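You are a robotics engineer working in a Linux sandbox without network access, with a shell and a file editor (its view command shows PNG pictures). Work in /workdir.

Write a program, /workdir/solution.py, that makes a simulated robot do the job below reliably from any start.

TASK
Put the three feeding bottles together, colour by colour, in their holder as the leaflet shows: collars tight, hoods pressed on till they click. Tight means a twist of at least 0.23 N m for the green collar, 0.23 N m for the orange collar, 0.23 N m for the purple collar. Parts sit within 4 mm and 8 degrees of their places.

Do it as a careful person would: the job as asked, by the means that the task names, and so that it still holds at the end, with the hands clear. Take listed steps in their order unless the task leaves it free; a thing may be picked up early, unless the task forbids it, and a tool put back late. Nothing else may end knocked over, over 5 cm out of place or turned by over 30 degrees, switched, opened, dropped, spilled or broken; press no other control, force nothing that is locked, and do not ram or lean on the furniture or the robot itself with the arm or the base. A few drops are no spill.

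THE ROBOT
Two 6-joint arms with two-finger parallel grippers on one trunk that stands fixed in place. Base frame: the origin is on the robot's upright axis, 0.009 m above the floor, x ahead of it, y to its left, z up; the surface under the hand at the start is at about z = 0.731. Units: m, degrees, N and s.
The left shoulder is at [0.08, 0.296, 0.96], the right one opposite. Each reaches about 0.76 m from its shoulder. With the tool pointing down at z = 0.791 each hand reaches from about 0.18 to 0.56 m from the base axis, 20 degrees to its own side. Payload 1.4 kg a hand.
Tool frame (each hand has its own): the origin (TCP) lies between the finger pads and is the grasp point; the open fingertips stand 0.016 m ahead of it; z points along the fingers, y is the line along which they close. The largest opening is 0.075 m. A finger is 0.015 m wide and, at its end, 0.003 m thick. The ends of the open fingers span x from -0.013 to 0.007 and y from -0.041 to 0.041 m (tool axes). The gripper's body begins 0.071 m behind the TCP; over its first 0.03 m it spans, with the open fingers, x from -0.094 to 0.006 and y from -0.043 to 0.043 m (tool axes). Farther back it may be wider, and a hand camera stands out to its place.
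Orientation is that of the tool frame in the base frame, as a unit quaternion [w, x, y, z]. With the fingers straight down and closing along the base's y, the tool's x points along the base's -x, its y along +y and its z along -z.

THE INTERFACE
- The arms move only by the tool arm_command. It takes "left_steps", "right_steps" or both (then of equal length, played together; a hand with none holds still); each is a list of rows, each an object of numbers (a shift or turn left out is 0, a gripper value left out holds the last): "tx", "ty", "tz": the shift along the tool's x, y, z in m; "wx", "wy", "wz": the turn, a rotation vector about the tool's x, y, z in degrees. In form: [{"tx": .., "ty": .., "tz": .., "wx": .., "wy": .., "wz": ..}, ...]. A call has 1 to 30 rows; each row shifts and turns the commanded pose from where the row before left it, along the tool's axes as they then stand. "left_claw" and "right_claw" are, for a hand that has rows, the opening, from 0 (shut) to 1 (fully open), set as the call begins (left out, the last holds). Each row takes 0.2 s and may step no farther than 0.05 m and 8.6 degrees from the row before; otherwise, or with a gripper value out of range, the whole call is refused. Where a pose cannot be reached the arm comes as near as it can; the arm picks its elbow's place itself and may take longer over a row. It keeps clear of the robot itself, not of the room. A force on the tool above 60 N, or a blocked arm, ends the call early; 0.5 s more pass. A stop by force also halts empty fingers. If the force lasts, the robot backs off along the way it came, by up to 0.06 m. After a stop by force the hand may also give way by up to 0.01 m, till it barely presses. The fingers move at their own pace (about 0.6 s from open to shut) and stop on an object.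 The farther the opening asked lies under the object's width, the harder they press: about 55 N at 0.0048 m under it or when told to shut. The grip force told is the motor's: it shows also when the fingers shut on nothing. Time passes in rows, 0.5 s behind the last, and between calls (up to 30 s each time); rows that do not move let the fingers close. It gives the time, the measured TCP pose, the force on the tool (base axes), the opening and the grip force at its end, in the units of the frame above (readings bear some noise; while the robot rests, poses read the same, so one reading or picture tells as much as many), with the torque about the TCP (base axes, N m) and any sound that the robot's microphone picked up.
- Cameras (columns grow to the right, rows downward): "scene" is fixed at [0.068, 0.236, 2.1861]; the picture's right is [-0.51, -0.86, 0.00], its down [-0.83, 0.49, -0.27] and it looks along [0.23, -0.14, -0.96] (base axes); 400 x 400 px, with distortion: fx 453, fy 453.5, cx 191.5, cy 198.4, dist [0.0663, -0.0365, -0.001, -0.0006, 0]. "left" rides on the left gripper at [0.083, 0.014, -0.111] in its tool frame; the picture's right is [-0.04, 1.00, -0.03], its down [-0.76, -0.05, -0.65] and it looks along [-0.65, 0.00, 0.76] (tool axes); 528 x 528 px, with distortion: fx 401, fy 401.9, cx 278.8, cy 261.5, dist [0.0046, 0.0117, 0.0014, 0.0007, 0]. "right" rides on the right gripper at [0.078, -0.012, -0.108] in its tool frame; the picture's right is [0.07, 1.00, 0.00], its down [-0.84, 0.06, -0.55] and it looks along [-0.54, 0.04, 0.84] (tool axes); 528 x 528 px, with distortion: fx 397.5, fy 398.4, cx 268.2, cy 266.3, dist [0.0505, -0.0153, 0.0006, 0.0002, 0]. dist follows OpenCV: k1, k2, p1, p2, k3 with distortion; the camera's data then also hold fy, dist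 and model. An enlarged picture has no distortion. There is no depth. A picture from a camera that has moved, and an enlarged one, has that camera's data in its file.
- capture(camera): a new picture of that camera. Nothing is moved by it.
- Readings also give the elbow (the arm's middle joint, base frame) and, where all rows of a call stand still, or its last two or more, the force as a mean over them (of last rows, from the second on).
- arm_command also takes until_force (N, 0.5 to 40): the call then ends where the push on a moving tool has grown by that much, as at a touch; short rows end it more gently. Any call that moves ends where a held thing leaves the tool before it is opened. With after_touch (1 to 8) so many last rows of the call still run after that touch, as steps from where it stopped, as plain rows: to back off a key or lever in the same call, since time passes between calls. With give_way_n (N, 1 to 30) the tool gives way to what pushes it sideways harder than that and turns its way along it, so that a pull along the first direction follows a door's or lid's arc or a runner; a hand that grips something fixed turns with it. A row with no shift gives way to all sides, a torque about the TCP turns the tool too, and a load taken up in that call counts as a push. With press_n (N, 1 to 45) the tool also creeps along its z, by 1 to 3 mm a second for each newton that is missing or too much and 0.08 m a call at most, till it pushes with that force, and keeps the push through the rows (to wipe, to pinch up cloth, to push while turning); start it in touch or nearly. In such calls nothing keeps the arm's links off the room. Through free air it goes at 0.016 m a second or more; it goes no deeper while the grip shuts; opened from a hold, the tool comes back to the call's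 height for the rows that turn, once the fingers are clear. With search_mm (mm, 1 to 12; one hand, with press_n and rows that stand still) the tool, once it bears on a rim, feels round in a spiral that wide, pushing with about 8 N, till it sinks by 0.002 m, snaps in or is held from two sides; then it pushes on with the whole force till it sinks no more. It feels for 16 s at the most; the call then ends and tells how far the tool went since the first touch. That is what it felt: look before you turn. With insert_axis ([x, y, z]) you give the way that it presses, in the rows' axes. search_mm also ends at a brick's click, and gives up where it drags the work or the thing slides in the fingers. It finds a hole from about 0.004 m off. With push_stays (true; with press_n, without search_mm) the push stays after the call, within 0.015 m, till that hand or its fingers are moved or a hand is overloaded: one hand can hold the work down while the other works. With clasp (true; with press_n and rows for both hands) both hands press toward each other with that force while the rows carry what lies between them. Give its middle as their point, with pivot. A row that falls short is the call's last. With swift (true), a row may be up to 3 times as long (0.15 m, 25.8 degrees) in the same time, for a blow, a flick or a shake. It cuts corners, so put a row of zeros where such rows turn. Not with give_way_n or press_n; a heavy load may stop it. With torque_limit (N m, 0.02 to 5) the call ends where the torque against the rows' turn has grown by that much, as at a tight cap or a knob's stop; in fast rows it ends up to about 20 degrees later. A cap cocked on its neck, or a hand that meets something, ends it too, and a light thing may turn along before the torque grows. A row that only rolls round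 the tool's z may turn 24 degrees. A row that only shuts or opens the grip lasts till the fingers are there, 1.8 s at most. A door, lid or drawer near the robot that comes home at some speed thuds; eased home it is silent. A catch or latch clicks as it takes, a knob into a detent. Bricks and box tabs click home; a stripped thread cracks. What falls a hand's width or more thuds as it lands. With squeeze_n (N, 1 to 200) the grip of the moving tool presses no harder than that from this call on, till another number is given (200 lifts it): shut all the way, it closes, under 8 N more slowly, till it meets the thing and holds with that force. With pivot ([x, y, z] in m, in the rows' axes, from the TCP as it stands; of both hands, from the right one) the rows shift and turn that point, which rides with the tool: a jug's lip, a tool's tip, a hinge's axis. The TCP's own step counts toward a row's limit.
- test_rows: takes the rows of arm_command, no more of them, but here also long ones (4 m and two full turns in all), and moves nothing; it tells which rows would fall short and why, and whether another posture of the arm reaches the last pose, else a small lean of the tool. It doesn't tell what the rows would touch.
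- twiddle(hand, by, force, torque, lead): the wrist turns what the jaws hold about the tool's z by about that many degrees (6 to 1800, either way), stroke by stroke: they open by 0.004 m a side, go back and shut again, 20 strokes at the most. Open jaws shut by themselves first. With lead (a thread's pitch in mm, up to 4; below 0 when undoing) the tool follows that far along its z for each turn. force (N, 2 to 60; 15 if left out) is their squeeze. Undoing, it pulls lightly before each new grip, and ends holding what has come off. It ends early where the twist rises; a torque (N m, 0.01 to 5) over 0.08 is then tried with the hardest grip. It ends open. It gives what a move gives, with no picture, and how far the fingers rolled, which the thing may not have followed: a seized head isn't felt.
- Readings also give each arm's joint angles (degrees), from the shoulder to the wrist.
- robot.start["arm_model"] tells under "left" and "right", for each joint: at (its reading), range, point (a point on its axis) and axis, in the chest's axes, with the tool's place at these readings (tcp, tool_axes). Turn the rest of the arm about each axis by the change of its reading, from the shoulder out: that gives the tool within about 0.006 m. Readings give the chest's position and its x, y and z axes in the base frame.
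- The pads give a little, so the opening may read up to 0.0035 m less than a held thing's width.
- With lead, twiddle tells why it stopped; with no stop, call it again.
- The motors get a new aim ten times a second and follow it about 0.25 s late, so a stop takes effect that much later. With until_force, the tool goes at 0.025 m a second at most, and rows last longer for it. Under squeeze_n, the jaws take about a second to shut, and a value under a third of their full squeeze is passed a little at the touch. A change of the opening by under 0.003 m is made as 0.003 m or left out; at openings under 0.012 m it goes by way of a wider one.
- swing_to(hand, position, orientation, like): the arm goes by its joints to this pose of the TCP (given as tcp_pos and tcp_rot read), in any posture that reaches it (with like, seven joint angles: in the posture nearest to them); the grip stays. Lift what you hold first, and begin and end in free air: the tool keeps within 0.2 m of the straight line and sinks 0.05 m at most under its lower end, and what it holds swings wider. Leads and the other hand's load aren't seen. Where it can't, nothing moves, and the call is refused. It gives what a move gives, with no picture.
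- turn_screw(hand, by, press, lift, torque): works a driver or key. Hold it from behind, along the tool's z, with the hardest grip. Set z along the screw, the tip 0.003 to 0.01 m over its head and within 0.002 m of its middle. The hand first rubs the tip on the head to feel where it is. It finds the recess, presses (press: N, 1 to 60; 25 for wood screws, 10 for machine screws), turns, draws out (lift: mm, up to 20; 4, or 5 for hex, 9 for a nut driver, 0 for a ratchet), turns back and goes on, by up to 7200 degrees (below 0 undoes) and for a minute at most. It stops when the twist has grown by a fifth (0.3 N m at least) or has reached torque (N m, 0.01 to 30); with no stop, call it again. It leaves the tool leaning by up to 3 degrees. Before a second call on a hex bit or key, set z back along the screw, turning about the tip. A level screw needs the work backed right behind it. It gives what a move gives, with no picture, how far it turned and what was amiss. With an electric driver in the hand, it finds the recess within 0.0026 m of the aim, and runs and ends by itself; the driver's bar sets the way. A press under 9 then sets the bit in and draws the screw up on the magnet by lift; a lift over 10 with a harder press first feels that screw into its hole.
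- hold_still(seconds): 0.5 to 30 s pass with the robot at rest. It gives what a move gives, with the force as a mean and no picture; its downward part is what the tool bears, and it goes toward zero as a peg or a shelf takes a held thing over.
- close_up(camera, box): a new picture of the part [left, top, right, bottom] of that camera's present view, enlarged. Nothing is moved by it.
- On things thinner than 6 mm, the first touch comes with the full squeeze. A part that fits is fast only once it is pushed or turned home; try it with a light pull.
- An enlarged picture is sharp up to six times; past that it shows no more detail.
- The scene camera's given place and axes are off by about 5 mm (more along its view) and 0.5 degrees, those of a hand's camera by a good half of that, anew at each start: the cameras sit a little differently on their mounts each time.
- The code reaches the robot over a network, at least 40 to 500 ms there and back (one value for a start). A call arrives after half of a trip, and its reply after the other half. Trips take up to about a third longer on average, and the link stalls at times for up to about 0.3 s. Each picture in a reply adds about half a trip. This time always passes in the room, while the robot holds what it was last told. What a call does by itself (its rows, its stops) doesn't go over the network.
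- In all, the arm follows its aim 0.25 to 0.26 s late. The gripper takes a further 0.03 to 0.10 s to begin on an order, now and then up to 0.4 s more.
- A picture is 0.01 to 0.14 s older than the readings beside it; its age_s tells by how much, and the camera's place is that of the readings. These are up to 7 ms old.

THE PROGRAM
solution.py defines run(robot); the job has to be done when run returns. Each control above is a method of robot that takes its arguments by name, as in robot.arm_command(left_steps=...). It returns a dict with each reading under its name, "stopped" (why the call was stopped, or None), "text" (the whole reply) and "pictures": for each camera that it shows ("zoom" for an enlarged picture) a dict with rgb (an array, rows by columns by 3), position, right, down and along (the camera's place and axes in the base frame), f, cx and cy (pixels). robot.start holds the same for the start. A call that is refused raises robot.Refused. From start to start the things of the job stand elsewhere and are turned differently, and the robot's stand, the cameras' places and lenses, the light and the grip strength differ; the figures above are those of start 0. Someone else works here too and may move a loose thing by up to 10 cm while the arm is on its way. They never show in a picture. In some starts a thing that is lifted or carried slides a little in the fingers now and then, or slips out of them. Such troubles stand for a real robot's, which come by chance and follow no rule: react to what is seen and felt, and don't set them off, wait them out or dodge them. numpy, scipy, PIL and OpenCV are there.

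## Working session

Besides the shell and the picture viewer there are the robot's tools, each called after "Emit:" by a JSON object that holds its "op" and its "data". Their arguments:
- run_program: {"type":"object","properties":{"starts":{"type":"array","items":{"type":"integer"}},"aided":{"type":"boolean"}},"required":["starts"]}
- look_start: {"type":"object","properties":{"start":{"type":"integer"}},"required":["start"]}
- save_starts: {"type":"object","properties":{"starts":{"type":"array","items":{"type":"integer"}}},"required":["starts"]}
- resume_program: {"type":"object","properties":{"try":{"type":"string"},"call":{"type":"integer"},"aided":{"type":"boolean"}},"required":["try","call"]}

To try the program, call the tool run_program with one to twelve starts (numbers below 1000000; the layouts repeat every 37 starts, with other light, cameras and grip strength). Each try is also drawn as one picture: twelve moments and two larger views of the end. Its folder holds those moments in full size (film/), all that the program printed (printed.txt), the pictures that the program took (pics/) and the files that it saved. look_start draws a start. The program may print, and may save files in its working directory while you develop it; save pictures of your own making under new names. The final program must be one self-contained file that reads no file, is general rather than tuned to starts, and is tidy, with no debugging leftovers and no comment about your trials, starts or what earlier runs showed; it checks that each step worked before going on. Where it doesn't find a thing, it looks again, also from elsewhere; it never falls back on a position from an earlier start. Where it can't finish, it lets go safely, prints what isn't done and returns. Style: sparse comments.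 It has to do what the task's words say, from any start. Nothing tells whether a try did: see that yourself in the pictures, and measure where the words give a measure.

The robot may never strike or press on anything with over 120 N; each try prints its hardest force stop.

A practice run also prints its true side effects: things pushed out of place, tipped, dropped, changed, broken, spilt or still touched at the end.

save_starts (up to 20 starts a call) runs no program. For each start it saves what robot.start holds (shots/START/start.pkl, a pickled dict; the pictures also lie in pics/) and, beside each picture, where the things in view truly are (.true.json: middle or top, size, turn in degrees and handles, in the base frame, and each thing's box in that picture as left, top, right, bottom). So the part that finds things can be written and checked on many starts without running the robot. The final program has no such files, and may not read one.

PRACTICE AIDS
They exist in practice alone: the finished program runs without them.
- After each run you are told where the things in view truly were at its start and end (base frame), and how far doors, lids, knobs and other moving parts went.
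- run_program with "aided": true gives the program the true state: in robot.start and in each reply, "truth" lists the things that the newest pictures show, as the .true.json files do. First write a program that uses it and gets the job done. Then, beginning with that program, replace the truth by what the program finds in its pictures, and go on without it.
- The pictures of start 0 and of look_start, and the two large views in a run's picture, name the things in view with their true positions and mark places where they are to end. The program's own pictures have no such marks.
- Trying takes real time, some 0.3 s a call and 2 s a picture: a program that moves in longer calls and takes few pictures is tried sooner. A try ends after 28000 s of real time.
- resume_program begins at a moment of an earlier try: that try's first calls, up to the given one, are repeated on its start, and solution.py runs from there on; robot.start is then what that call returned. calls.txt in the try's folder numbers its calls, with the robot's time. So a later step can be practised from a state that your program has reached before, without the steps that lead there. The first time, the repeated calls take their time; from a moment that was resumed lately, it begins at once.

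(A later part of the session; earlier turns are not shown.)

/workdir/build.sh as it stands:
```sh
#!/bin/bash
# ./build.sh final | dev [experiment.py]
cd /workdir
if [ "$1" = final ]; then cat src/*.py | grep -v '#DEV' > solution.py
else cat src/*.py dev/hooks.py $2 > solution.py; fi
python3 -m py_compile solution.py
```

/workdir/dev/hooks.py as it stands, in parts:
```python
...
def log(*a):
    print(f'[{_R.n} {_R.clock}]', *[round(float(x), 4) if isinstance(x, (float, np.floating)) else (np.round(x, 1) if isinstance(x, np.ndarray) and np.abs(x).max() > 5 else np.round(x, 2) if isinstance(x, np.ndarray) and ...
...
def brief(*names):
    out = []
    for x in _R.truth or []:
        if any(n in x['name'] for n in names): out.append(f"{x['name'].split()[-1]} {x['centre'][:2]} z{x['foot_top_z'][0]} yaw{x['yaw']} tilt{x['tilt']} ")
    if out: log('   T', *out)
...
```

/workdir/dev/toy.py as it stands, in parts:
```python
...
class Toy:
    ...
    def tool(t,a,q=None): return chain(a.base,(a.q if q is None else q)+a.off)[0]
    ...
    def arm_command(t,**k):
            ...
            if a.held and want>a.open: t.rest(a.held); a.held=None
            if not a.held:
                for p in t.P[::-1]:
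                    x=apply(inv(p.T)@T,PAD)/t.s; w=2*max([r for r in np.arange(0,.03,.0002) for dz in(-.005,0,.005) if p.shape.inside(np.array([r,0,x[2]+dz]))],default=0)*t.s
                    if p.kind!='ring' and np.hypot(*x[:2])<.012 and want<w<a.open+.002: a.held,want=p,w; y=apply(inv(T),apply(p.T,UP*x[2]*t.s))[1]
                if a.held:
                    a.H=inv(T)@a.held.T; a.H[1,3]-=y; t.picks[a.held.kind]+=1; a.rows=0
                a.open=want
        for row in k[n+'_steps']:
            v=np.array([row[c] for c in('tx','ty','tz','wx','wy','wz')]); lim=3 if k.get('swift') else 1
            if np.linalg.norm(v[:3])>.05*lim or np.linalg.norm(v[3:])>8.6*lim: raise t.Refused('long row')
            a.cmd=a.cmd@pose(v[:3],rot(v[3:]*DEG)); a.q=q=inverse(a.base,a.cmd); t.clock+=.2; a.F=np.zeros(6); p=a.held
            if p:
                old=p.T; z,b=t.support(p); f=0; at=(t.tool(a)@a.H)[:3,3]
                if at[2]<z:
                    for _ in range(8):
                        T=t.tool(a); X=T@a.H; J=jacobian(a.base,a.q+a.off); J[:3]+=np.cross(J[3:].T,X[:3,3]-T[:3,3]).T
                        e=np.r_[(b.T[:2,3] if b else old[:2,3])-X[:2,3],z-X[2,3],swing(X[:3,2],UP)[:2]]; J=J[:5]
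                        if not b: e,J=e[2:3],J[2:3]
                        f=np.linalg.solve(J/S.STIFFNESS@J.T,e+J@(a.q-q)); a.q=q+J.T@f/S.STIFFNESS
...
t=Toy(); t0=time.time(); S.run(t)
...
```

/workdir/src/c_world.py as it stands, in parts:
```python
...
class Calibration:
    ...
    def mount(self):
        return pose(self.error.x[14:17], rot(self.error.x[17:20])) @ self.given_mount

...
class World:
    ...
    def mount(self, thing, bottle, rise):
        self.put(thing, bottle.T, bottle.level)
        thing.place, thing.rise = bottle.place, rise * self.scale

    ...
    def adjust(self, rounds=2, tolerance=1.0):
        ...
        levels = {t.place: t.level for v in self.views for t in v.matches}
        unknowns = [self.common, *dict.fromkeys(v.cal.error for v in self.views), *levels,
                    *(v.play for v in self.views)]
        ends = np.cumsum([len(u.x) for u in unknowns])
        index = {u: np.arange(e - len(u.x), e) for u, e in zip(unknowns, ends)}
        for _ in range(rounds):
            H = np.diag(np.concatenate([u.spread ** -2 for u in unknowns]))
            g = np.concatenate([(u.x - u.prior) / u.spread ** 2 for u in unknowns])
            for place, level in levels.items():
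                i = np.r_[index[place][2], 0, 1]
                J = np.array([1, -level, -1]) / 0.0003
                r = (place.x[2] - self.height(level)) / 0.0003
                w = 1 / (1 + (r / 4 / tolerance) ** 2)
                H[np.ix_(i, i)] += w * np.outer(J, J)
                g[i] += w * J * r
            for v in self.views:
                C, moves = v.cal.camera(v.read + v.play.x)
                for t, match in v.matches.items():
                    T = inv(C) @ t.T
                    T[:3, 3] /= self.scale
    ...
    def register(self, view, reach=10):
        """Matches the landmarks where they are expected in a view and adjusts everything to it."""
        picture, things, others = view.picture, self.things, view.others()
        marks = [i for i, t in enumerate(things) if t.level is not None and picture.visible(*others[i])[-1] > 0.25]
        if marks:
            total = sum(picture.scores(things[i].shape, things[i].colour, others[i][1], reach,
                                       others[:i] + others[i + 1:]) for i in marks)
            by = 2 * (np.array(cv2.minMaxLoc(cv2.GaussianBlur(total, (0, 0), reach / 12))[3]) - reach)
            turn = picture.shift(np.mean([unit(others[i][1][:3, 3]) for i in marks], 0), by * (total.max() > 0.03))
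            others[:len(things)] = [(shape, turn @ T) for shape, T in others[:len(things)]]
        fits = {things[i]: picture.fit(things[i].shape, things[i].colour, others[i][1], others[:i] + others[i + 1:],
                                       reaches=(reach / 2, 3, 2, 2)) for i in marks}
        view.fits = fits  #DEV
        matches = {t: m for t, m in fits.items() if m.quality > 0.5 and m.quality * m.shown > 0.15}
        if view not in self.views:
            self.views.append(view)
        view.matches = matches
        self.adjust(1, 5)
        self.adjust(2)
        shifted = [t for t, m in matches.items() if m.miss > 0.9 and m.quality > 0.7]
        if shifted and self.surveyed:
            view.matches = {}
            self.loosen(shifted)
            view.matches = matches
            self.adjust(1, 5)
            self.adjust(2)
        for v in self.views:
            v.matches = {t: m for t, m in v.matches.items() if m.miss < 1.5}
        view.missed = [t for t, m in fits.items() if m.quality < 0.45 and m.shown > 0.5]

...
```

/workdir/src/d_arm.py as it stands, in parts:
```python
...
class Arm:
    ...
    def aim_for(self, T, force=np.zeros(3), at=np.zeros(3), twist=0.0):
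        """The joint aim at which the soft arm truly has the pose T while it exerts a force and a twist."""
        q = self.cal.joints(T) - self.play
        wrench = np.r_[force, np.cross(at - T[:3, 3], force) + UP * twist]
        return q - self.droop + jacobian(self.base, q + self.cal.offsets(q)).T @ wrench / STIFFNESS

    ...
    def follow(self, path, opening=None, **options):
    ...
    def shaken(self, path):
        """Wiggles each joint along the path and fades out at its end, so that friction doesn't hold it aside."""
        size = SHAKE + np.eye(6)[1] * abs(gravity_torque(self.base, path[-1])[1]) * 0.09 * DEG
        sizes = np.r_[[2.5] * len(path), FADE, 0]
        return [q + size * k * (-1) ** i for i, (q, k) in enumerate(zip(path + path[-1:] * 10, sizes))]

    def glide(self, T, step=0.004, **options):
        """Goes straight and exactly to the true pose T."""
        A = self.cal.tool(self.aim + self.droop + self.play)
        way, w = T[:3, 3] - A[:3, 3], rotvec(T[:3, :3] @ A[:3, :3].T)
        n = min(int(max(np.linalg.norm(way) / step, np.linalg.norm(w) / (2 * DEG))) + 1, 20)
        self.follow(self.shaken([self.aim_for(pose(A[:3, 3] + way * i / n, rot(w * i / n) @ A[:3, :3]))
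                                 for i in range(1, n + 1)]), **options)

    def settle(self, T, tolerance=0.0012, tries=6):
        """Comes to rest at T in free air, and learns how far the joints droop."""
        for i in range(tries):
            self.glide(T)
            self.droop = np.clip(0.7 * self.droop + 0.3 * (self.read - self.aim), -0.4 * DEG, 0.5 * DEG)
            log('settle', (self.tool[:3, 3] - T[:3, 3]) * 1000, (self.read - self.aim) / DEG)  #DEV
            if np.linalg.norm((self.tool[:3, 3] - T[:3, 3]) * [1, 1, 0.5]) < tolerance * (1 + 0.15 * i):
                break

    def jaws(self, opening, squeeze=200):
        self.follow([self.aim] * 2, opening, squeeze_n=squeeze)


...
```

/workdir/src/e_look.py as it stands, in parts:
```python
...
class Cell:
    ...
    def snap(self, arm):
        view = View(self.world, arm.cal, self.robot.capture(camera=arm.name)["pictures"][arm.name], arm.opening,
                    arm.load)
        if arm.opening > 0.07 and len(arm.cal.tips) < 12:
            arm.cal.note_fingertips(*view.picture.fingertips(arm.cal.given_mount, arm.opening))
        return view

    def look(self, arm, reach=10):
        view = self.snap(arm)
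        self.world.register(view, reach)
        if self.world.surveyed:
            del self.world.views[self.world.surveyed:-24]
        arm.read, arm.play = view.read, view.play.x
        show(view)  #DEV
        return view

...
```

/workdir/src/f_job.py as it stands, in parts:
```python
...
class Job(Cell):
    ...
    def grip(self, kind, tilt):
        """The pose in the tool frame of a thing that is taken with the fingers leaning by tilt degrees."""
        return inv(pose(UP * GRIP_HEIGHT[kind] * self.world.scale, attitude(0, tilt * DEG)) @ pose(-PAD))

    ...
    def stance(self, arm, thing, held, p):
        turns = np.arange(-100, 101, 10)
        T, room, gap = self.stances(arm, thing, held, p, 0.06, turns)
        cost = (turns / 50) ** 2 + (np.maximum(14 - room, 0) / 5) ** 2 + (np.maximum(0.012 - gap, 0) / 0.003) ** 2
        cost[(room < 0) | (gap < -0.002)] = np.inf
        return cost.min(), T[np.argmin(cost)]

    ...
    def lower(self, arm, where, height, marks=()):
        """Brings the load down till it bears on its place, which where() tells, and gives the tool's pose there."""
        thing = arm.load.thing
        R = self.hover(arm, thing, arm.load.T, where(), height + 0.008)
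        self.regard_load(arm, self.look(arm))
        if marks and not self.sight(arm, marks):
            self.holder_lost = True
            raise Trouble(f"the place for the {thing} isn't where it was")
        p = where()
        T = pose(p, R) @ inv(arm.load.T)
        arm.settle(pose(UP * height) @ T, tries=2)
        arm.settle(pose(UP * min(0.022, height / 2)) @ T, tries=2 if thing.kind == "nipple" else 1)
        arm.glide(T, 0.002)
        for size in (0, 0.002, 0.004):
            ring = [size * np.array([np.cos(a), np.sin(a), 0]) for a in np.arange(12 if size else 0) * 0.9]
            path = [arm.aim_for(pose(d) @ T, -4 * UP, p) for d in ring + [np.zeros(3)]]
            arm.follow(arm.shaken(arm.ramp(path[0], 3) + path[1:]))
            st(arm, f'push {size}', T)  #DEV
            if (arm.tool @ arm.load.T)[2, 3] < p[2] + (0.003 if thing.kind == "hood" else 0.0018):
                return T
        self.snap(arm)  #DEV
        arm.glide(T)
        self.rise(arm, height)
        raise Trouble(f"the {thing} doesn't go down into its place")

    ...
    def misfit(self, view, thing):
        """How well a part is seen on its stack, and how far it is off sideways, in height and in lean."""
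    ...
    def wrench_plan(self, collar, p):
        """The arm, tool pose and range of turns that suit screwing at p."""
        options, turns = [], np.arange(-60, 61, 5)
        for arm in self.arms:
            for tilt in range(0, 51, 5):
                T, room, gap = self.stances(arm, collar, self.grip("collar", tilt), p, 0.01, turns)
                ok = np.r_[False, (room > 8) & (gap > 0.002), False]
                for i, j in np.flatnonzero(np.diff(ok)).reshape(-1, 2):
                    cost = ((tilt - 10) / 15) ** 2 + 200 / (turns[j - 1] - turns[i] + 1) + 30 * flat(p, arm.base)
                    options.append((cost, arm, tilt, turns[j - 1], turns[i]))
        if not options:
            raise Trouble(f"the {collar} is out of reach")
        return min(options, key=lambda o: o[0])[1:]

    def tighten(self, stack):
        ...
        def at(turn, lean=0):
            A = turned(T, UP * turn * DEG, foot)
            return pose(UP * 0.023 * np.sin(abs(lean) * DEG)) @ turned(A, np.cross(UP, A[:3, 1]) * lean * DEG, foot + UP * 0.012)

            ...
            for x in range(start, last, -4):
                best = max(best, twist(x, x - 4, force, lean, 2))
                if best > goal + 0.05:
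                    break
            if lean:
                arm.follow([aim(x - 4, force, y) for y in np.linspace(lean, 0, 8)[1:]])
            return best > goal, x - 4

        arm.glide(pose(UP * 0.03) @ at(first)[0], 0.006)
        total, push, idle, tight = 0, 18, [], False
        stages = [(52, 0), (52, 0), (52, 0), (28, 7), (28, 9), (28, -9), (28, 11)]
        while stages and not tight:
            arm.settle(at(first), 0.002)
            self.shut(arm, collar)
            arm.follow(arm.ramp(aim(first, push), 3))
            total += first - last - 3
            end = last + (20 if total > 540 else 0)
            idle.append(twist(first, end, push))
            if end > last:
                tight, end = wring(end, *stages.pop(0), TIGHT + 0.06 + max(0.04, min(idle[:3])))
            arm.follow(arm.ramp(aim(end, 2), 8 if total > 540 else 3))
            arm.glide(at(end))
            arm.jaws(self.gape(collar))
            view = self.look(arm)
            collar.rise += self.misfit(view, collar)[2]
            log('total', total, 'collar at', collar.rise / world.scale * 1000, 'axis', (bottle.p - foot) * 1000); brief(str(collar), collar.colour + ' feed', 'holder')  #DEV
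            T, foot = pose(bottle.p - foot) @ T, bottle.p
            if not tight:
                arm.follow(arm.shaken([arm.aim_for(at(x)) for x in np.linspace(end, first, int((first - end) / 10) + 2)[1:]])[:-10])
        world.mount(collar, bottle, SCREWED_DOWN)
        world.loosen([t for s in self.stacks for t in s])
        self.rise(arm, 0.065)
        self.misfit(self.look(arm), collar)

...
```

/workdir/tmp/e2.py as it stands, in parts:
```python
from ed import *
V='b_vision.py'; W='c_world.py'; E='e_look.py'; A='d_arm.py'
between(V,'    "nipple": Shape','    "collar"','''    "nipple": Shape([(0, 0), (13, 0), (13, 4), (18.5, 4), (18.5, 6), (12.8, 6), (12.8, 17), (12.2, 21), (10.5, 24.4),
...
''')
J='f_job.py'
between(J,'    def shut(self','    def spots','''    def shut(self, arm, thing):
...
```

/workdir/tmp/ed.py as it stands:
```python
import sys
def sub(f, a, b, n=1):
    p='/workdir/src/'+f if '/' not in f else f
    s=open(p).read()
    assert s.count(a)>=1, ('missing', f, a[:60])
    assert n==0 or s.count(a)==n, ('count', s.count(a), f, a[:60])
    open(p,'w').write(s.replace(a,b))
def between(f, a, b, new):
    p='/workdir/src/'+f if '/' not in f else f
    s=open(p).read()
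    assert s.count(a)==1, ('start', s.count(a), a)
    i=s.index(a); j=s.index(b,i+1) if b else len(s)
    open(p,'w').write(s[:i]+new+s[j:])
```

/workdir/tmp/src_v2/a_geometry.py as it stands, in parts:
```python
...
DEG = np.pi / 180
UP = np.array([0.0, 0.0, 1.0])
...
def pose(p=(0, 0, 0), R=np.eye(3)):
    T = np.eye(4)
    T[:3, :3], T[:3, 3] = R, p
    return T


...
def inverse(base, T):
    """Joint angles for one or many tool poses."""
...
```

```bash
cd /workdir; cat > tmp/e3.py <<'EOF'
from ed import *
sub('f_job.py','@ at(first)[0], 0.006','@ at(first), 0.006')
sub('c_world.py','''            for place, level in levels.items():
''','''            for place, level in levels.items():
                if level is None:
                    continue
''')
sub('c_world.py','if t.level is not None and picture.visible','if picture.visible')
T='/workdir/dev/toy.py'
sub(T,"        for row in k[n+'_steps']:\n","        qs=[inverse(a.base,a.cmd)]\n        for row in k[n+'_steps']:\n")
sub(T,"; a.q=q=inverse(a.base,a.cmd); t.clock","; qs.append(inverse(a.base,a.cmd))\n        for q in [(x+2*y+z)/4 for x,y,z in zip(qs[1:],qs[2:],qs[3:])]+qs[-1:]:\n            a.q=q; t.clock")
EOF
cd tmp; python3 e3.py; cd ..; ./build.sh dev; (python3 dev/toy.py 12 & python3 dev/toy.py 19 slip:nipple:up move:collar; wait); ./L toy12 | grep "HIT" | head -5; ./L toy12 | tail -8; ./L toy19 | grep -A25 TROUBLE | grep -v settle | cut -c1-150 | head -60
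```

```text
toy ['12'] OK hits 0 clock 1024 real 60 unused []
the nipple slipped out of the left hand
the green collar isn't where it was
toy ['19', 'slip:nipple:up', 'move:collar'] FAILED hits 32 clock 1720 real 108 unused []
[502 1016.1] >> arm_command None []
[503 1019.4] >> arm_command None []
[504 1019.4] >> capture None []
[504 1019.4] view gr:0.97/0.2 or:0.99/0.2 pr:1.00!0.1 gb:0.95!0.1 gc:0.00!0.0 gh:0.71/0.1 ob:0.87/0.2 cn:0.00!0.0 oc:1.00/0.2 oh:0.72/0.1 pb:0.78/0.2 cn:0.00!0.0 pc:0.99/0.2 ph:0.77/0.2 [-0.01 -0.01 0. 0.01 -0.01 0.02]
[504 1019.4] misfit purple hood 0.964 1.0 [0.005 -0.172 -0.566] [-0.273 0.569 0.]
[504 1019.4] CHECKPOINT hood
[506 1023.5] >> arm_command None []
[506 1023.5] cpu 59.4603
[187 316.1] TROUBLE the nipple slipped out of the left hand
[187 316.1] CHECKPOINT trouble
[188 317.4] >> arm_command None []
[188 317.4] recover gap 0.000 F [0. 0. 0.] M [0. 0. 0.] open 0 0
[189 317.4] >> capture None []
[190 318.3] >> arm_command None []
[191 322.0] >> arm_command None []
[193 326.9] >> arm_command None []
[195 330.4] >> arm_command None []
[196 330.4] >> capture None []
[196 330.4] view cn:1.00/0.4 pr:0.99/0.2 gr:0.96/0.2 or:0.98/0.2 gb:0.87/0.2 ob:0.88/0.1 pb:0.81/0.2 [0. 0.01 0.02 0.05 -0. -0.01]
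[196 330.4] hunt nipple 1 [(np.float64(0.99), array([0.436, -0.045, 0.735]))]
[198 332.9] >> arm_command None []
[199 332.9] >> capture None []
[199 332.9] view pr:0.92/0.3 gr:0.98/0.2 or:0.99/0.2 gb:0.90/0.2 ob:0.89/0.2 cn:1.00/0.3 [-0.01 0. 0. 0.02 0.05 -0.03]
[199 332.9] examine nipple 0.9509 1.0 [0.436 -0.044 0.735] [-0.003 -0.001 1.]
[201 337.2] >> arm_command None []
[202 337.2] >> capture None []
[202 337.2] view cn:1.00/0.3 gr:0.99/0.2 or:0.99/0.2 gb:0.93/0.2 cn:1.00/0.3 [-0.03 0.01 0.01 0.02 0.01 -0.]
[202 337.2] examine nipple 0.9518 1.0 [0.437 -0.045 0.735] [-0.001 -0.003 1.]
[202 337.2] examined nipple [0.437 -0.044 0.733] [0. 0. 1.] [np.float64(0.2731287095651506), np.float64(0.27182385558947386)] -4.2055
[202 337.2] plan nipple 12.2054
[202 337.2] relay 1.5625 4.1009 [0.407 -0.14 0.733]
[202 337.2] hover left nipple [0.515 0.294 0.737] 0.0 [-0.4 40.7 101.3 13.1 -1.3 2.8]
[204 342.3] >> arm_command None []
[206 345.6] >> arm_command None []
--
[297 543.7] TROUBLE the green collar isnt where it was
[297 543.7] CHECKPOINT trouble
[299 545.6] >> arm_command None []
[300 545.6] >> capture None []
[300 545.6] view pr:0.98/0.2 or:0.98/0.2 gh:1.00/0.2 oh:1.00/0.2 oc:0.91/0.3 pc:0.92/0.2 ph:0.99/0.2 ob:0.90/0.1 pb:0.87/0.2 [-0.01 -0.01 0.01 0.03 -0
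[300 545.6] hunt green collar 1 [(np.float64(0.79), array([0.336, -0.378, 0.736]))]
[302 548.5] >> arm_command None []
[303 548.5] >> capture None []
[303 548.5] view gh:1.00/0.2 oh:1.00/0.1 oc:0.92/0.2 pc:0.93/0.2 [0.01 0.01 0.01 -0.01 0.01 -0.01]
[303 548.5] examine green collar 0.9001 1.0 [0.336 -0.378 0.736] [0. -0.003 1.]
[305 552.8] >> arm_command None []
[306 552.8] >> capture None []
[306 552.8] view pr:0.93/0.2 or:0.95/0.3 gh:1.00/0.2 oh:1.00/0.2 oc:0.93/0.2 pc:0.92/0.2 ph:0.99/0.1 ob:1.00/0.2 pb:0.88/0.2 [-0.04 -0.01 0. 0.01 -0.0
[306 552.8] examine green collar 0.9038 1.0 [0.336 -0.378 0.737] [0.001 0.004 1.]
[306 552.8] examined green collar [0.336 -0.378 0.737] [0. 0. 1.] [np.float64(0.25144281976473615), np.float64(0.2392471567890099)] -0.2228
[306 552.8] plan green collar 7.475
[306 552.8] hover right green collar [0.336 -0.378 0.737] 2.3443 [-30.5 21.3 147.8 -10.1 37. 56.8]
[308 554.9] >> arm_command None []
[309 558.0] >> arm_command None []
[310 558.0] >> capture None []
[310 558.0] view pr:0.98/0.2 gr:1.00/0.5 or:0.92/0.3 oh:0.99/0.2 oc:0.94/0.2 gb:0.94/0.7 cn:0.30!0.3 ob:0.90/0.2 cn:0.28!0.6 pb:0.95/0.2 cn:0.30!0.4 g
[311 561.3] >> arm_command None []
[312 564.4] >> arm_command None []
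[313 565.3] >> arm_command None []
[313 565.3] shut 0.0519 gap 0.000 F [0. 0. 0.] M [0. 0. 0.] open 51.9 0
```

```bash
cd /workdir; sed -i "s/for l in r\['text'\].split('\\\\n') if not/for l in r['text'].split('\\\\n') if l and not/" dev/hooks.py; grep -c "if l and not" dev/hooks.py; ./L toy19 | grep "TOY\|wrench" | uniq -c | cut -c1-150 | head -60;  ./T toy19 306 345 ">>" | grep "view\|held\|TOY" | cut -c1-220
```

```text
1
      1 [100 131.9] TOY seated bottle 0.6005 0.375 0
      1 [126 189.6] TOY seated bottle 0.5465 0.1047 0
      1 [147 233.5] TOY rest bottle 0.0729 0 0.0778
      1 [171 287.8] TOY seated bottle 0.4037 0.1239 0
      1 [186 313.5] TOY rest nipple 0.0 0 60.8719
      1 [223 384.4] TOY rest nipple 0.0333 0 0.1259
      1 [246 437.2] TOY seated nipple 0.0 0.0 0
      1 [267 483.5] TOY seated nipple 0.0 0.0 0
      1 [288 529.4] TOY seated nipple 0.0 0.0 0
      1 [292 533.8] TOY rest collar 0.0 0 0.0
      1 [326 599.0] TOY seated collar 0.0 0.0 0
      1 [347 650.3] TOY seated collar 0.471 0.0634 0
      1 [368 700.8] TOY seated collar 0.0 -0.0 -0.4612
      1 [370 705.2] wrench right 25 45 -45 0.5407
      1 [382 729.5] TOY seated collar 0.1535 1.087 89.7877
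      1 [391 746.7] TOY seated collar 0.5753 1.1058 179.8017
      1 [400 763.9] TOY seated collar 1.0435 1.1593 269.9627
      1 [409 781.1] TOY seated collar 1.3662 1.1487 360.2385
      1 [418 798.3] TOY seated collar 1.7728 1.2027 450.7784
      1 [427 815.5] TOY seated collar 2.0258 0.6698 500
      1 [442 843.3] TOY seated collar 1.9391 0.1163 499.9736
      1 [445 847.9] wrench right 30 35 -35 0.568
      1 [457 875.8] TOY seated collar 0.1938 0.7007 70.127
      1 [466 892.4] TOY seated collar 0.2978 0.8064 140.0623
      1 [475 909.0] TOY seated collar 0.6478 0.9565 210.1376
      1 [484 925.6] TOY seated collar 0.972 0.8485 280.3534
      1 [493 942.2] TOY seated collar 1.1674 0.8095 350.6713
      1 [502 958.8] TOY seated collar 1.386 0.8455 421.2446
      1 [511 975.4] TOY seated collar 1.8376 0.9784 492.1078
      1 [520 992.0] TOY seated collar 2.3393 0.1629 499.9849
      1 [535 1019.0] TOY seated collar 2.1375 0.0454 499.9584
      1 [550 1046.0] TOY seated collar 1.8582 0.0164 499.9786
      1 [565 1073.0] TOY seated collar 1.6658 0.0452 499.949
      1 [582 1103.8] TOY seated collar 0.0 0.0 480.7597
      6 [596 1127.5] TOY HIT right orange bottle
      1 [596 1127.5] TOY HIT right cream nipple
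      1 [597 1129.4] TOY HIT right orange bottle
      1 [597 1129.4] TOY HIT right cream nipple
      1 [597 1129.4] TOY HIT right purple collar
      1 [597 1129.4] TOY HIT right orange bottle
      1 [597 1129.4] TOY HIT right purple collar
      4 [597 1129.4] TOY HIT right orange bottle
      1 [599 1134.6] TOY seated collar 1.051 0.2882 500
      1 [616 1165.4] TOY seated collar 0.9963 0.0184 499.9761
      1 [619 1170.0] wrench left 45 30 -30 0.629
      1 [633 1203.0] TOY seated collar 0.0428 0.7603 60.1621
      1 [635 1203.9] TOY HIT left green bottle
      1 [636 1205.8] TOY HIT left green bottle
      1 [642 1219.8] TOY seated collar 0.2302 0.906 120.5857
      1 [644 1220.7] TOY HIT left green bottle
      1 [645 1222.6] TOY HIT left green bottle
      1 [651 1236.6] TOY seated collar 0.9095 1.0267 181.6503
      1 [653 1237.5] TOY HIT left green bottle
      1 [660 1253.4] TOY seated collar 1.4434 0.9085 242.2188
      1 [662 1254.3] TOY HIT left green bottle
      1 [669 1270.2] TOY seated collar 1.8996 1.0055 302.9666
      1 [671 1271.1] TOY HIT left green bottle
      1 [678 1287.0] TOY seated collar 2.1223 1.0365 363.8202
      1 [680 1287.9] TOY HIT left green bottle
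      1 [687 1303.8] TOY seated collar 2.5178 0.9666 424.8871
[306 552.8] view pr:0.93/0.2 or:0.95/0.3 gh:1.00/0.2 oh:1.00/0.2 oc:0.93/0.2 pc:0.92/0.2 ph:0.99/0.1 ob:1.00/0.2 pb:0.88/0.2 [-0.04 -0.01 0. 0.01 -0.03 0.02]
[310 558.0] view pr:0.98/0.2 gr:1.00/0.5 or:0.92/0.3 oh:0.99/0.2 oc:0.94/0.2 gb:0.94/0.7 cn:0.30!0.3 ob:0.90/0.2 cn:0.28!0.6 pb:0.95/0.2 cn:0.30!0.4 gc:0.94/0.1 [-0.03 0. 0.01 0.02 0.03 0.01
[320 579.5] view gb:0.47!0.3 cn:0.95/0.5 cn:0.88/0.3 [-0.01 0. -0.01 -0.03 0.02 -0.04]
[320 579.5] held green collar 0.9793 [-0.054 -0.035 0.142] [0.024 -0.047 -0.02]
[326 599.0] TOY seated collar 0.0 0.0 0
[328 603.4] view cn:0.96/0.3 gb:1.00!0.1 cn:0.89/0.2 gc:0.96/0.2 [-0.01 0. -0.01 -0.02 -0. 0.]
[332 612.2] view gh:0.99/0.2 oh:1.00/0.1 oc:0.93/0.2 pc:0.96/0.2 ph:0.99/0.2 [0. -0. 0. -0.01 -0. -0.]
[341 631.0] view ob:0.49!0.3 cn:0.95/0.5 cn:0.92/0.5 gb:0.90/0.2 cn:0.89/0.2 gc:0.96/0.2 [-0. 0.02 -0.01 -0.05 -0.01 -0.]
[341 631.0] held orange collar 0.8847 [-0.096 -0.019 0.087] [-0.003 -0.021 0.002]
```

```bash
cd /workdir; cat > tmp/e3.py <<'EOF'
from ed import *
J='f_job.py'
between(J,'            view = self.look(arm)\n            collar.rise','        world.mount(collar, bottle, SCREWED','''            view = self.snap(arm)
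            collar.rise += self.misfit(view, collar)[2] - self.misfit(view, stack[2])[2]
            log('total', total, 'collar at', collar.rise / world.scale * 1000); brief(str(collar), collar.colour + ' feed', 'holder')  #DEV
            collar.rise = np.clip(collar.rise, 0.087 * world.scale, 0.095 * world.scale)
            if not tight:
                arm.follow(arm.shaken([arm.aim_for(at(x)) for x in np.linspace(end, first, int((first - end) / 10) + 2)[1:]]))
''')
between('d_arm.py','    def settle(self','    def jaws','''    def settle(self, T, tolerance=0.0012, tries=6):
        """Comes to rest at T in free air, and learns how far the joints droop."""
        for i in range(tries):
            if np.linalg.norm((self.tool[:3, 3] - T[:3, 3]) * [1, 1, 0.5]) < tolerance * (0.85 + 0.15 * i):
                break
            self.glide(T)
            self.droop = np.clip(0.7 * self.droop + 0.3 * (self.read - self.aim), -0.4 * DEG, 0.5 * DEG)
            log('settle', (self.tool[:3, 3] - T[:3, 3]) * 1000, (self.read - self.aim) / DEG)  #DEV

''')
sub(J,"        arm.settle(pose(UP * height) @ T, tries=2)\n","        arm.glide(pose(UP * height) @ T)\n        arm.settle(pose(UP * height) @ T, 0.002, 2)\n")
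EOF
cd tmp; python3 e3.py; cd ..; ./build.sh dev; (python3 dev/toy.py 7 slide:hood slide:nipple & python3 dev/toy.py 0 slip:bottle:up slide:collar; wait); ./L toy7 | grep "held\|total" | head -30
```

```text
the left arm can't get there with the green collar
the left arm can't get there with the green collar
the left arm can't get there with the green collar
the left arm can't get there with the green collar
CRASH
toy ['7', 'slide:hood', 'slide:nipple'] FAILED hits 0 clock 720 real 41 unused [['slide', 'hood']]
the green bottle slipped out of the left hand
toy ['0', 'slip:bottle:up', 'slide:collar'] OK hits 0 clock 1054 real 63 unused []
[79 102.5] held green bottle 0.9168 [0.12 0.095 0.125] [-0.102 0.085 0.028]
[100 146.6] held orange bottle 0.9325 [0.311 0.03 -0.337] [-0.035 0.194 0.017]
[121 193.7] held purple bottle 0.9158 [0.159 -0.032 -0.4] [0.006 0.055 -0.004]
[147 249.0] held nipple 0.3631 [1.35 0.35 0.18] [0.2 5.2 -0.1]
[147 249.0] held search 0.9771 [2.71 0.31 3.15] [-0. 8.5 0.]
[168 296.3] held nipple 0.8934 [0.088 0.052 -0.089] [0.01 -0.105 -0.005]
[189 343.6] held nipple 0.8054 [0.005 0.05 -0.055] [0.01 -0.414 -0.007]
[213 397.3] held green collar 0.8541 [-0.177 -0.084 -0.015] [-0.021 0.038 0.008]
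[234 448.0] held orange collar 0.855 [-0.039 -0.071 -0.045] [-0.038 0.221 0.007]
[255 496.1] held purple collar 0.8539 [0.008 -0.079 -0.072] [0.059 0.192 -0.01]
[276 543.2] total 117 collar at 92.3248
[284 559.7] total 234 collar at 91.0034
[292 576.2] total 351 collar at 89.6433
[300 592.7] total 468 collar at 88.326
[310 613.6] total 585 collar at 88.0459
[325 645.5] total 117 collar at 92.3443
[333 662.0] total 234 collar at 90.9946
[341 678.5] total 351 collar at 89.6624
[349 695.0] total 468 collar at 88.3198
[359 715.9] total 585 collar at 88.1085
```

```bash
cd /workdir; cat > tmp/e3.py <<'EOF'
from ed import *
J='f_job.py'
sub(J,"                ok = np.r_[False, (room > 8) & (gap > 0.002), False]\n","                entry = self.stance(arm, collar, self.grip(\"collar\", tilt), p)[0] < np.inf\n                ok = np.r_[False, (room > 8) & (gap > 0.002) & entry, False]\n")
EOF
cd tmp; python3 e3.py; cd ..; ./build.sh dev; (python3 dev/toy.py 7 slide:hood & python3 dev/toy.py 20; wait)
```

```text
toy ['7', 'slide:hood'] OK hits 0 clock 995 real 50 unused []
toy ['20'] OK hits 0 clock 1059 real 71 unused []
```

Emit:
{"op": "run_program", "data": {"starts": [12,7,19,20,36,0], "aided": true}}

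```text
start 12: the program ran to its end; ended at 1625 s after 638 calls; force stops 0; side effects: none; picture: runs/026_start12/film.png
truly, at the start (base frame, m): bottle holder middle [0.424, 0.044, 0.758], turned -78.0 degrees; green feeding bottle middle [0.379, 0.325, 0.799], turned -20.0 degrees; silicone nipple middle [0.251, 0.362, 0.768], turned -174.0 degrees; orange feeding bottle middle [0.425, 0.27, 0.799], turned -177.0 degrees; silicone nipple middle [0.277, 0.304, 0.768], turned -50.0 degrees; purple feeding bottle middle [0.411, 0.402, 0.799], turned 100.0 degrees; silicone nipple middle [0.293, 0.244, 0.768], turned 34.0 degrees; green collar middle [0.372, -0.281, 0.756], turned 0.0 degrees; green hood middle [0.513, -0.268, 0.77], turned -101.0 degrees; orange collar middle [0.413, -0.357, 0.756], turned -156.0 degrees; orange hood middle [0.484, -0.21, 0.77], turned 122.0 degrees; purple collar middle [0.391, -0.19, 0.756], turned 71.0 degrees; purple hood middle [0.525, -0.347, 0.77], turned 175.0 degrees; bottle tray middle [0.343, 0.328, 0.748], turned -81.0 degrees; collar tray middle [0.451, -0.28, 0.748], turned -85.0 degrees
truly, at the end (base frame, m): bottle holder middle [0.424, 0.045, 0.758], turned -79.0 degrees; green feeding bottle middle [0.407, 0.127, 0.804], turned 3.0 degrees; silicone nipple middle [0.408, 0.127, 0.875], turned 136.0 degrees; orange feeding bottle middle [0.424, 0.045, 0.804], turned -65.0 degrees; silicone nipple middle [0.425, 0.045, 0.875], turned 118.0 degrees; purple feeding bottle middle [0.441, -0.037, 0.804], turned -170.0 degrees; silicone nipple middle [0.44, -0.037, 0.875], turned 144.0 degrees; green collar middle [0.407, 0.127, 0.855], turned -46.0 degrees; green hood middle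 [0.407, 0.127, 0.884], turned -18.0 degrees; orange collar middle [0.424, 0.045, 0.855], turned -107.0 degrees; orange hood middle [0.424, 0.045, 0.884], turned 154.0 degrees; purple collar middle [0.441, -0.037, 0.855], turned 78.0 degrees; purple hood middle [0.441, -0.037, 0.884], turned -155.0 degrees; bottle tray middle [0.343, 0.328, 0.748], turned -81.0 degrees; collar tray middle [0.451, -0.28, 0.748], turned -85.0 degrees
the green hood doesn't go down into its place
the orange hood doesn't go down into its place

start 7: the program ran to its end; ended at 704 s after 287 calls; force stops 0; side effects: feed collar green is still touched; picture: runs/026_start7/film.png
truly, at the start (base frame, m): bottle holder middle [0.452, -0.059, 0.763], turned -98.0 degrees; green feeding bottle middle [0.539, 0.27, 0.801], turned 75.0 degrees; silicone nipple middle [0.385, 0.312, 0.773], turned 25.0 degrees; orange feeding bottle middle [0.518, 0.15, 0.801], turned -167.0 degrees; silicone nipple middle [0.383, 0.253, 0.773], turned -53.0 degrees; purple feeding bottle middle [0.499, 0.224, 0.801], turned -34.0 degrees; silicone nipple middle [0.365, 0.194, 0.773], turned 93.0 degrees; green collar middle [0.305, -0.397, 0.763], turned 100.0 degrees; green hood middle [0.413, -0.443, 0.775], turned 98.0 degrees; orange collar middle [0.343, -0.333, 0.763], turned -178.0 degrees; orange hood middle [0.43, -0.297, 0.775], turned -37.0 degrees; purple collar middle [0.323, -0.28, 0.763], turned -113.0 degrees; purple hood middle [0.421, -0.36, 0.775], turned -74.0 degrees; collar tray middle [0.378, -0.358, 0.756], turned -99.0 degrees; bottle tray middle [0.457, 0.238, 0.756], turned -98.0 degrees
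truly, at the end (base frame, m): bottle holder middle [0.453, -0.058, 0.763], turned -99.0 degrees; green feeding bottle middle [0.466, 0.016, 0.805], turned 32.0 degrees; silicone nipple middle [0.453, -0.058, 0.869], turned 0.0 degrees; orange feeding bottle middle [0.453, -0.058, 0.805], turned 169.0 degrees; silicone nipple middle [0.44, -0.132, 0.869], turned -84.0 degrees; purple feeding bottle middle [0.441, -0.132, 0.805], turned -66.0 degrees; silicone nipple middle [0.457, 0.021, 0.86], turned -4.0 degrees; green collar middle [0.469, 0.022, 0.915], turned -171.0 degrees; green hood middle [0.413, -0.443, 0.775], turned 98.0 degrees; orange collar middle [0.343, -0.333, 0.763], turned -178.0 degrees; orange hood middle [0.43, -0.297, 0.775], turned -37.0 degrees; purple collar middle [0.323, -0.28, 0.763], turned -113.0 degrees; purple hood middle [0.421, -0.36, 0.775], turned -74.0 degrees; bottle tray middle [0.457, 0.238, 0.756], turned -98.0 degrees; bottle set leaflet middle [0.715, -0.094, 0.882], turned -100.0 degrees; collar tray middle [0.378, -0.358, 0.756], turned -99.0 degrees
the green collar doesn't go down into its place
the green collar doesn't go down into its place
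the green collar doesn't go down into its place
the green collar doesn't go down into its place
CRASH

start 19: the program ran to its end; ended at 623 s after 265 calls; force stops 0; side effects: none; picture: runs/026_start19/film.png
truly, at the start (base frame, m): bottle holder middle [0.594, -0.107, 0.746], turned -93.0 degrees; green feeding bottle middle [0.687, 0.084, 0.788], turned -99.0 degrees; silicone nipple middle [0.515, 0.295, 0.757], turned 101.0 degrees; orange feeding bottle middle [0.686, 0.235, 0.788], turned -4.0 degrees; silicone nipple middle [0.5, 0.209, 0.757], turned -18.0 degrees; purple feeding bottle middle [0.594, 0.172, 0.788], turned 142.0 degrees; silicone nipple middle [0.478, 0.112, 0.757], turned -18.0 degrees; green collar middle [0.402, -0.35, 0.745], turned -29.0 degrees; green hood middle [0.532, -0.39, 0.759], turned 109.0 degrees; orange collar middle [0.423, -0.42, 0.745], turned -137.0 degrees; orange hood middle [0.562, -0.323, 0.759], turned -32.0 degrees; purple collar middle [0.442, -0.483, 0.745], turned 90.0 degrees; purple hood middle [0.556, -0.48, 0.759], turned -179.0 degrees; collar tray middle [0.496, -0.407, 0.737], turned -83.0 degrees
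truly, at the end (base frame, m): bottle holder middle [0.593, -0.106, 0.746], turned -92.0 degrees; green feeding bottle middle [0.595, -0.023, 0.792], turned -121.0 degrees; silicone nipple middle [0.515, 0.295, 0.757], turned 101.0 degrees; orange feeding bottle middle [0.592, -0.106, 0.792], turned -50.0 degrees; silicone nipple middle [0.414, -0.055, 0.752], turned -51.0 degrees; purple feeding bottle middle [0.589, -0.19, 0.792], turned 93.0 degrees; silicone nipple middle [0.478, 0.112, 0.757], turned -18.0 degrees; green collar middle [0.402, -0.35, 0.745], turned -29.0 degrees; green hood middle [0.532, -0.39, 0.759], turned 109.0 degrees; orange collar middle [0.423, -0.42, 0.745], turned -137.0 degrees; orange hood middle [0.562, -0.323, 0.759], turned -32.0 degrees; purple collar middle [0.442, -0.483, 0.745], turned 90.0 degrees; purple hood middle [0.556, -0.48, 0.759], turned -179.0 degrees; bottle tray middle [0.582, 0.188, 0.737], turned -98.0 degrees; bottle set leaflet middle [0.828, -0.142, 0.863], turned -101.0 degrees
the nipple isn't where it was
CRASH

start 20: the program ran to its end; ended at 2093 s after 904 calls; force stops 0; side effects: none; picture: runs/026_start20/film.png
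truly, at the start (base frame, m): bottle holder middle [0.525, 0.218, 0.751], turned -74.0 degrees; green feeding bottle middle [0.498, 0.6, 0.789], turned 129.0 degrees; silicone nipple middle [0.32, 0.571, 0.76], turned -2.0 degrees; orange feeding bottle middle [0.511, 0.45, 0.789], turned 165.0 degrees; silicone nipple middle [0.316, 0.473, 0.76], turned -170.0 degrees; purple feeding bottle middle [0.422, 0.53, 0.789], turned -130.0 degrees; silicone nipple middle [0.336, 0.425, 0.76], turned 41.0 degrees; green collar middle [0.47, -0.098, 0.749], turned 3.0 degrees; green hood middle [0.644, -0.114, 0.762], turned -175.0 degrees; orange collar middle [0.46, -0.006, 0.749], turned 9.0 degrees; orange hood middle [0.587, -0.058, 0.762], turned 100.0 degrees; purple collar middle [0.511, -0.156, 0.749], turned -166.0 degrees; purple hood middle [0.579, 0.022, 0.762], turned -15.0 degrees; bottle tray middle [0.397, 0.513, 0.742], turned -76.0 degrees; collar tray middle [0.55, -0.067, 0.742], turned -77.0 degrees
truly, at the end (base frame, m): bottle holder middle [0.526, 0.218, 0.751], turned -75.0 degrees; green feeding bottle middle [0.505, 0.292, 0.793], turned 28.0 degrees; orange feeding bottle middle [0.526, 0.218, 0.793], turned 41.0 degrees; purple feeding bottle middle [0.546, 0.144, 0.793], turned 123.0 degrees; green hood middle [0.505, 0.292, 0.867], turned -141.0 degrees; orange hood middle [0.526, 0.218, 0.867], turned 174.0 degrees; purple collar middle [0.546, 0.144, 0.841], turned -129.0 degrees; purple hood middle [0.546, 0.144, 0.867], turned -14.0 degrees; bottle tray middle [0.397, 0.513, 0.742], turned -76.0 degrees
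the orange bottle isn't where it was
the green hood isn't where it was
the green hood isn't where it was
the purple hood doesn't go down into its place

start 36: the program ran to its end; ended at 1677 s after 681 calls; force stops 0; side effects: none; picture: runs/026_start36/film.png
truly, at the start (base frame, m): bottle holder middle [0.423, 0.018, 0.757], turned -92.0 degrees; green feeding bottle middle [0.463, 0.273, 0.799], turned -126.0 degrees; silicone nipple middle [0.258, 0.354, 0.768], turned -79.0 degrees; orange feeding bottle middle [0.401, 0.432, 0.799], turned 132.0 degrees; silicone nipple middle [0.27, 0.295, 0.768], turned -164.0 degrees; purple feeding bottle middle [0.379, 0.333, 0.799], turned -60.0 degrees; silicone nipple middle [0.28, 0.239, 0.768], turned -17.0 degrees; green collar middle [0.383, -0.218, 0.756], turned 29.0 degrees; green hood middle [0.514, -0.339, 0.77], turned 18.0 degrees; orange collar middle [0.408, -0.285, 0.756], turned -5.0 degrees; orange hood middle [0.507, -0.273, 0.77], turned 52.0 degrees; purple collar middle [0.42, -0.38, 0.756], turned 133.0 degrees; purple hood middle [0.518, -0.195, 0.77], turned -178.0 degrees; bottle tray middle [0.337, 0.321, 0.748], turned -77.0 degrees; collar tray middle [0.461, -0.285, 0.748], turned -79.0 degrees; bottle set leaflet middle [0.691, 0.114, 0.874], turned -78.0 degrees
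truly, at the end (base frame, m): bottle holder middle [0.423, 0.02, 0.757], turned -93.0 degrees; green feeding bottle middle [0.427, 0.103, 0.803], turned -42.0 degrees; silicone nipple middle [0.427, 0.102, 0.874], turned -54.0 degrees; orange feeding bottle middle [0.424, 0.02, 0.803], turned -61.0 degrees; silicone nipple middle [0.423, 0.02, 0.874], turned 97.0 degrees; purple feeding bottle middle [0.42, -0.063, 0.803], turned 115.0 degrees; silicone nipple middle [0.42, -0.063, 0.874], turned 169.0 degrees; green collar middle [0.427, 0.103, 0.854], turned -15.0 degrees; green hood middle [0.427, 0.103, 0.883], turned 66.0 degrees; orange collar middle [0.424, 0.02, 0.854], turned 36.0 degrees; orange hood middle [0.424, 0.02, 0.883], turned 60.0 degrees; purple collar middle [0.42, -0.063, 0.854], turned 160.0 degrees; purple hood middle [0.42, -0.063, 0.883], turned -138.0 degrees; bottle tray middle [0.337, 0.321, 0.748], turned -77.0 degrees; collar tray middle [0.461, -0.285, 0.748], turned -79.0 degrees
the green hood isn't where it was
the orange hood doesn't go down into its place
the orange hood doesn't go down into its place

start 0: the program ran to its end; ended at 448 s after 205 calls; force stops 0; side effects: feed teat0 is still touched; picture: runs/026_start0/film.png
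truly, at the start (base frame, m): bottle holder middle [0.517, 0.093, 0.745], turned -88.0 degrees; green feeding bottle middle [0.55, 0.33, 0.783], turned -170.0 degrees; silicone nipple middle [0.382, 0.472, 0.755], turned 176.0 degrees; orange feeding bottle middle [0.479, 0.389, 0.783], turned -61.0 degrees; silicone nipple middle [0.366, 0.4, 0.755], turned -50.0 degrees; purple feeding bottle middle [0.544, 0.473, 0.783], turned -148.0 degrees; silicone nipple middle [0.366, 0.315, 0.755], turned -128.0 degrees; green collar middle [0.406, -0.123, 0.744], turned -13.0 degrees; green hood middle [0.535, -0.091, 0.757], turned -111.0 degrees; orange collar middle [0.436, -0.244, 0.744], turned 16.0 degrees; orange hood middle [0.536, -0.239, 0.757], turned 161.0 degrees; purple collar middle [0.403, -0.193, 0.744], turned -82.0 degrees; purple hood middle [0.527, -0.162, 0.757], turned -125.0 degrees; bottle tray middle [0.461, 0.395, 0.737], turned -85.0 degrees; collar tray middle [0.476, -0.187, 0.737], turned -88.0 degrees
truly, at the end (base frame, m): bottle holder middle [0.514, 0.086, 0.745], turned -87.0 degrees; green feeding bottle middle [0.51, 0.161, 0.787], turned 170.0 degrees; silicone nipple middle [0.464, 0.028, 0.891], turned 114.0 degrees; orange feeding bottle middle [0.515, 0.086, 0.787], turned -98.0 degrees; silicone nipple middle [0.515, 0.086, 0.851], turned -92.0 degrees; purple feeding bottle middle [0.519, 0.011, 0.787], turned 161.0 degrees; silicone nipple middle [0.509, 0.161, 0.851], turned -148.0 degrees; green collar middle [0.406, -0.123, 0.744], turned -13.0 degrees; green hood middle [0.535, -0.091, 0.757], turned -111.0 degrees; orange collar middle [0.436, -0.244, 0.744], turned 16.0 degrees; orange hood middle [0.536, -0.239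, 0.757], turned 161.0 degrees; purple collar middle [0.403, -0.193, 0.744], turned -82.0 degrees; purple hood middle [0.527, -0.162, 0.757], turned -125.0 degrees; collar tray middle [0.476, -0.187, 0.737], turned -88.0 degrees; bottle set leaflet middle [0.776, 0.089, 0.863], turned -92.0 degrees; bottle tray middle [0.461, 0.395, 0.737], turned -85.0 degrees
the place for the nipple isn't where it was
the left arm can't get there with the nipple
the left arm can't get there with the nipple
the left arm can't get there with the nipple
CRASH
```

```bash
cd /workdir; cat > dev/tw.py <<'EOF'
import sys,re
for d in sys.argv[1:]:
    print('==',d); out=''
    for l in open(f'{d}/log.txt'):
        if 'wrench' in l and l[0]=='[': out+='\n'+l.strip()+' :'
        m=re.search(r'turn (\S+) f(\d+) l(-?\d+).*F \[(.*?)\] M \[(.*?)\]',l)
        if m: out+=' '+('' if m[2]=='18' else f'F{float(m[4].split()[2]):.0f}'+(f'L{m[3]}' if m[3]!='0' else '')+'=')+f'{float(m[5].split()[2]):.2f}'[1:]
        m=re.search(r'collar at (\S+)',l)
        if m: out+=f'<{float(m[1]):.1f}>'
    print(out.strip())
EOF
python3 dev/tw.py runs/026_start{12,20,36}; ./L 026_start12 | grep -B9 TROUBLE | grep -v "settle\|view" | cut -c1-170
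```

```text
== runs/026_start12
[291 728.5] wrench right 10 60 -60 0.4616 : .07<92.3> .05<90.9> .08<89.0> .08<87.8> .15 F48=.29 F47=.28 F48=.30 F46=.34 F48=.31<87.1> .19 F47=.28 F46=.29 F48=.34 F46=.38 F46=.34<88.0>
[361 902.6] wrench left 10 60 -60 0.4531 : .06<91.9> .02<90.3> .04<89.1> .08<87.9> .17 F50=.30 F53=.28 F50=.32 F52=.27 F49=.29<87.9> .13 F51=.31 F51=.32 F52=.29 F52=.32 F51=.35<87.6>
[433 1085.2] wrench left 10 60 -60 0.3976 : .04<91.8> .04<90.5> .04<89.3> .05<87.9> .15 F48=.29 F49=.24 F40=0.09 F41=.24 F41=.31<87.4> .11 F51=.29 F52=.33 F51=.32 F52=.32 F52=.33<87.9> .19 F50=.34 F52=.34 F52=.31 F53=.34 F52=.31<87.9>
== runs/026_start20
[331 797.1] wrench left 20 60 -60 0.5145 : .04<94.0> .05<92.9> .03<91.3> .02<90.1> .07 F42=.06 F44=.02 F43=.03 F43=.04 F43=.00<88.8> .16 F43=.22 F41=.31 F41=.34 F45=.27 F43=.29<88.2>
[403 976.7] wrench left 10 60 -60 0.4768 : .05<93.6> .05<93.3> .07<91.2> .03<90.1> .03 F45=.01 F48=.04 F48=.09 F47=.09 F48=.06<88.3> .16 F47=.29 F48=.35 F50=.34 F47=.36 F50=.33<87.6>
[471 1143.5] wrench left 10 60 -60 0.4494 : .05<93.4> .06<92.3> .10<90.8> .06<89.4> .05 F44=.04 F47=.04 F48=.04 F48=.08 F50=.04<88.3> .14 F46=.30 F50=.33 F50=.37 F49=.35 F51=.36<87.3>
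== runs/026_start36
[273 675.6] wrench right 10 60 -60 0.4289 : .03<93.4> .05<92.1> .03<90.8> .02<89.4> .06 F45=.06 F48=.13 F50=.26 F48=.26 F48=.29<88.2> .17 F49=.32 F48=.30 F48=.26 F48=.31 F47=.30<88.0> .13 F48=.33 F46=.28 F46=.30 F46=.33 F47=.32<88.1> .13 F24L7=.21 F26L7=.19 F24L7=.18 F24L7=.14 F24L7=.18<88.4> .13 F24L9=.35 F24L9=.32 F26L9=.25 F25L9=.18 F24L9=.18<87.9>
[391 956.3] wrench left 10 60 -60 0.4629 : .01<92.4> .02<91.0> .02<89.6> .03<88.4> .04 F46=.02 F47=.12 F44=.20 F49=.24 F49=.26<87.8> .14 F51=.32 F50=.31 F50=.31 F51=.31 F50=.35<88.5>
[463 1134.1] wrench left 10 60 -60 0.4205 : .03<92.8> .03<91.6> .04<90.4> .07<88.8> .04 F44=.06 F44=.11 F49=.23 F44=.27 F49=.30<88.1> .14 F49=.28 F50=.32 F50=.28 F49=.29 F47=.30<87.9> .17 F50=.32 F50=.30 F50=.35 F49=.34 F48=.27<87.4>
[527 1320.8] hover right green hood [0.414 0.12 0.859] 0.05 [51. 45. 63. 39.1 2.6 1.2]
[531 1330.8] T hood [0.405, 0.126] z0.906 yaw-14.0 tilt2 
[531 1330.8] held green hood 0.9161 [-0.598 0.624 0.436] [-1.2 2.32 0.69]
[536 1351.0] push 0 err [-1. 0.25 3.77] [0.3 -0.1 -0.] gap 0.026 F [-1.4 -2.2 3.6] M [-0.02 0.04 -0.02] open 51.9 31.1
[537 1356.8] push 0.002 err [1.16 -0.24 3.75] [0.5 -0.2 -0.1] gap 0.026 F [-1.5 -1.2 3.2] M [-0.02 0.07 -0.01] open 51.9 31.3
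[538 1362.7] push 0.004 err [-0.55 -0.64 3.81] [0.2 0.2 0.1] gap 0.026 F [-1.3 -0.9 4.3] M [-0.04 0.05 0.02] open 51.9 31.3
[541 1371.3] TROUBLE the green hood doesnt go down into its place
--
[571 1444.0] hover right orange hood [0.429 0.038 0.859] 0.0308 [43.6 42.9 64.5 50.1 2.6 1.4]
[575 1452.5] T hood [0.421, 0.046] z0.911 yaw154.0 tilt1 
[575 1452.5] held orange hood 0.8842 [0.793 -0.258 -0.287] [0.77 1.41 -0.28]
[580 1472.7] push 0 err [-0.4 0.3 5.4] [0.4 -0.4 0.1] gap 0.019 F [0.4 0.2 5.5] M [-0.12 0.07 0.] open 51.9 31.6
[581 1478.5] push 0.002 err [0.9 0.3 5.4] [0.2 -0.2 -0.1] gap 0.020 F [0.5 0.2 5.4] M [-0.04 0.11 -0.02] open 51.9 32.0
[582 1484.4] push 0.004 err [0.9 0.4 5.3] [0.2 -0.5 -0.] gap 0.020 F [-0.7 0.2 5.6] M [-0.12 0.09 -0.01] open 51.9 31.5
[585 1492.6] TROUBLE the orange hood doesnt go down into its place
```

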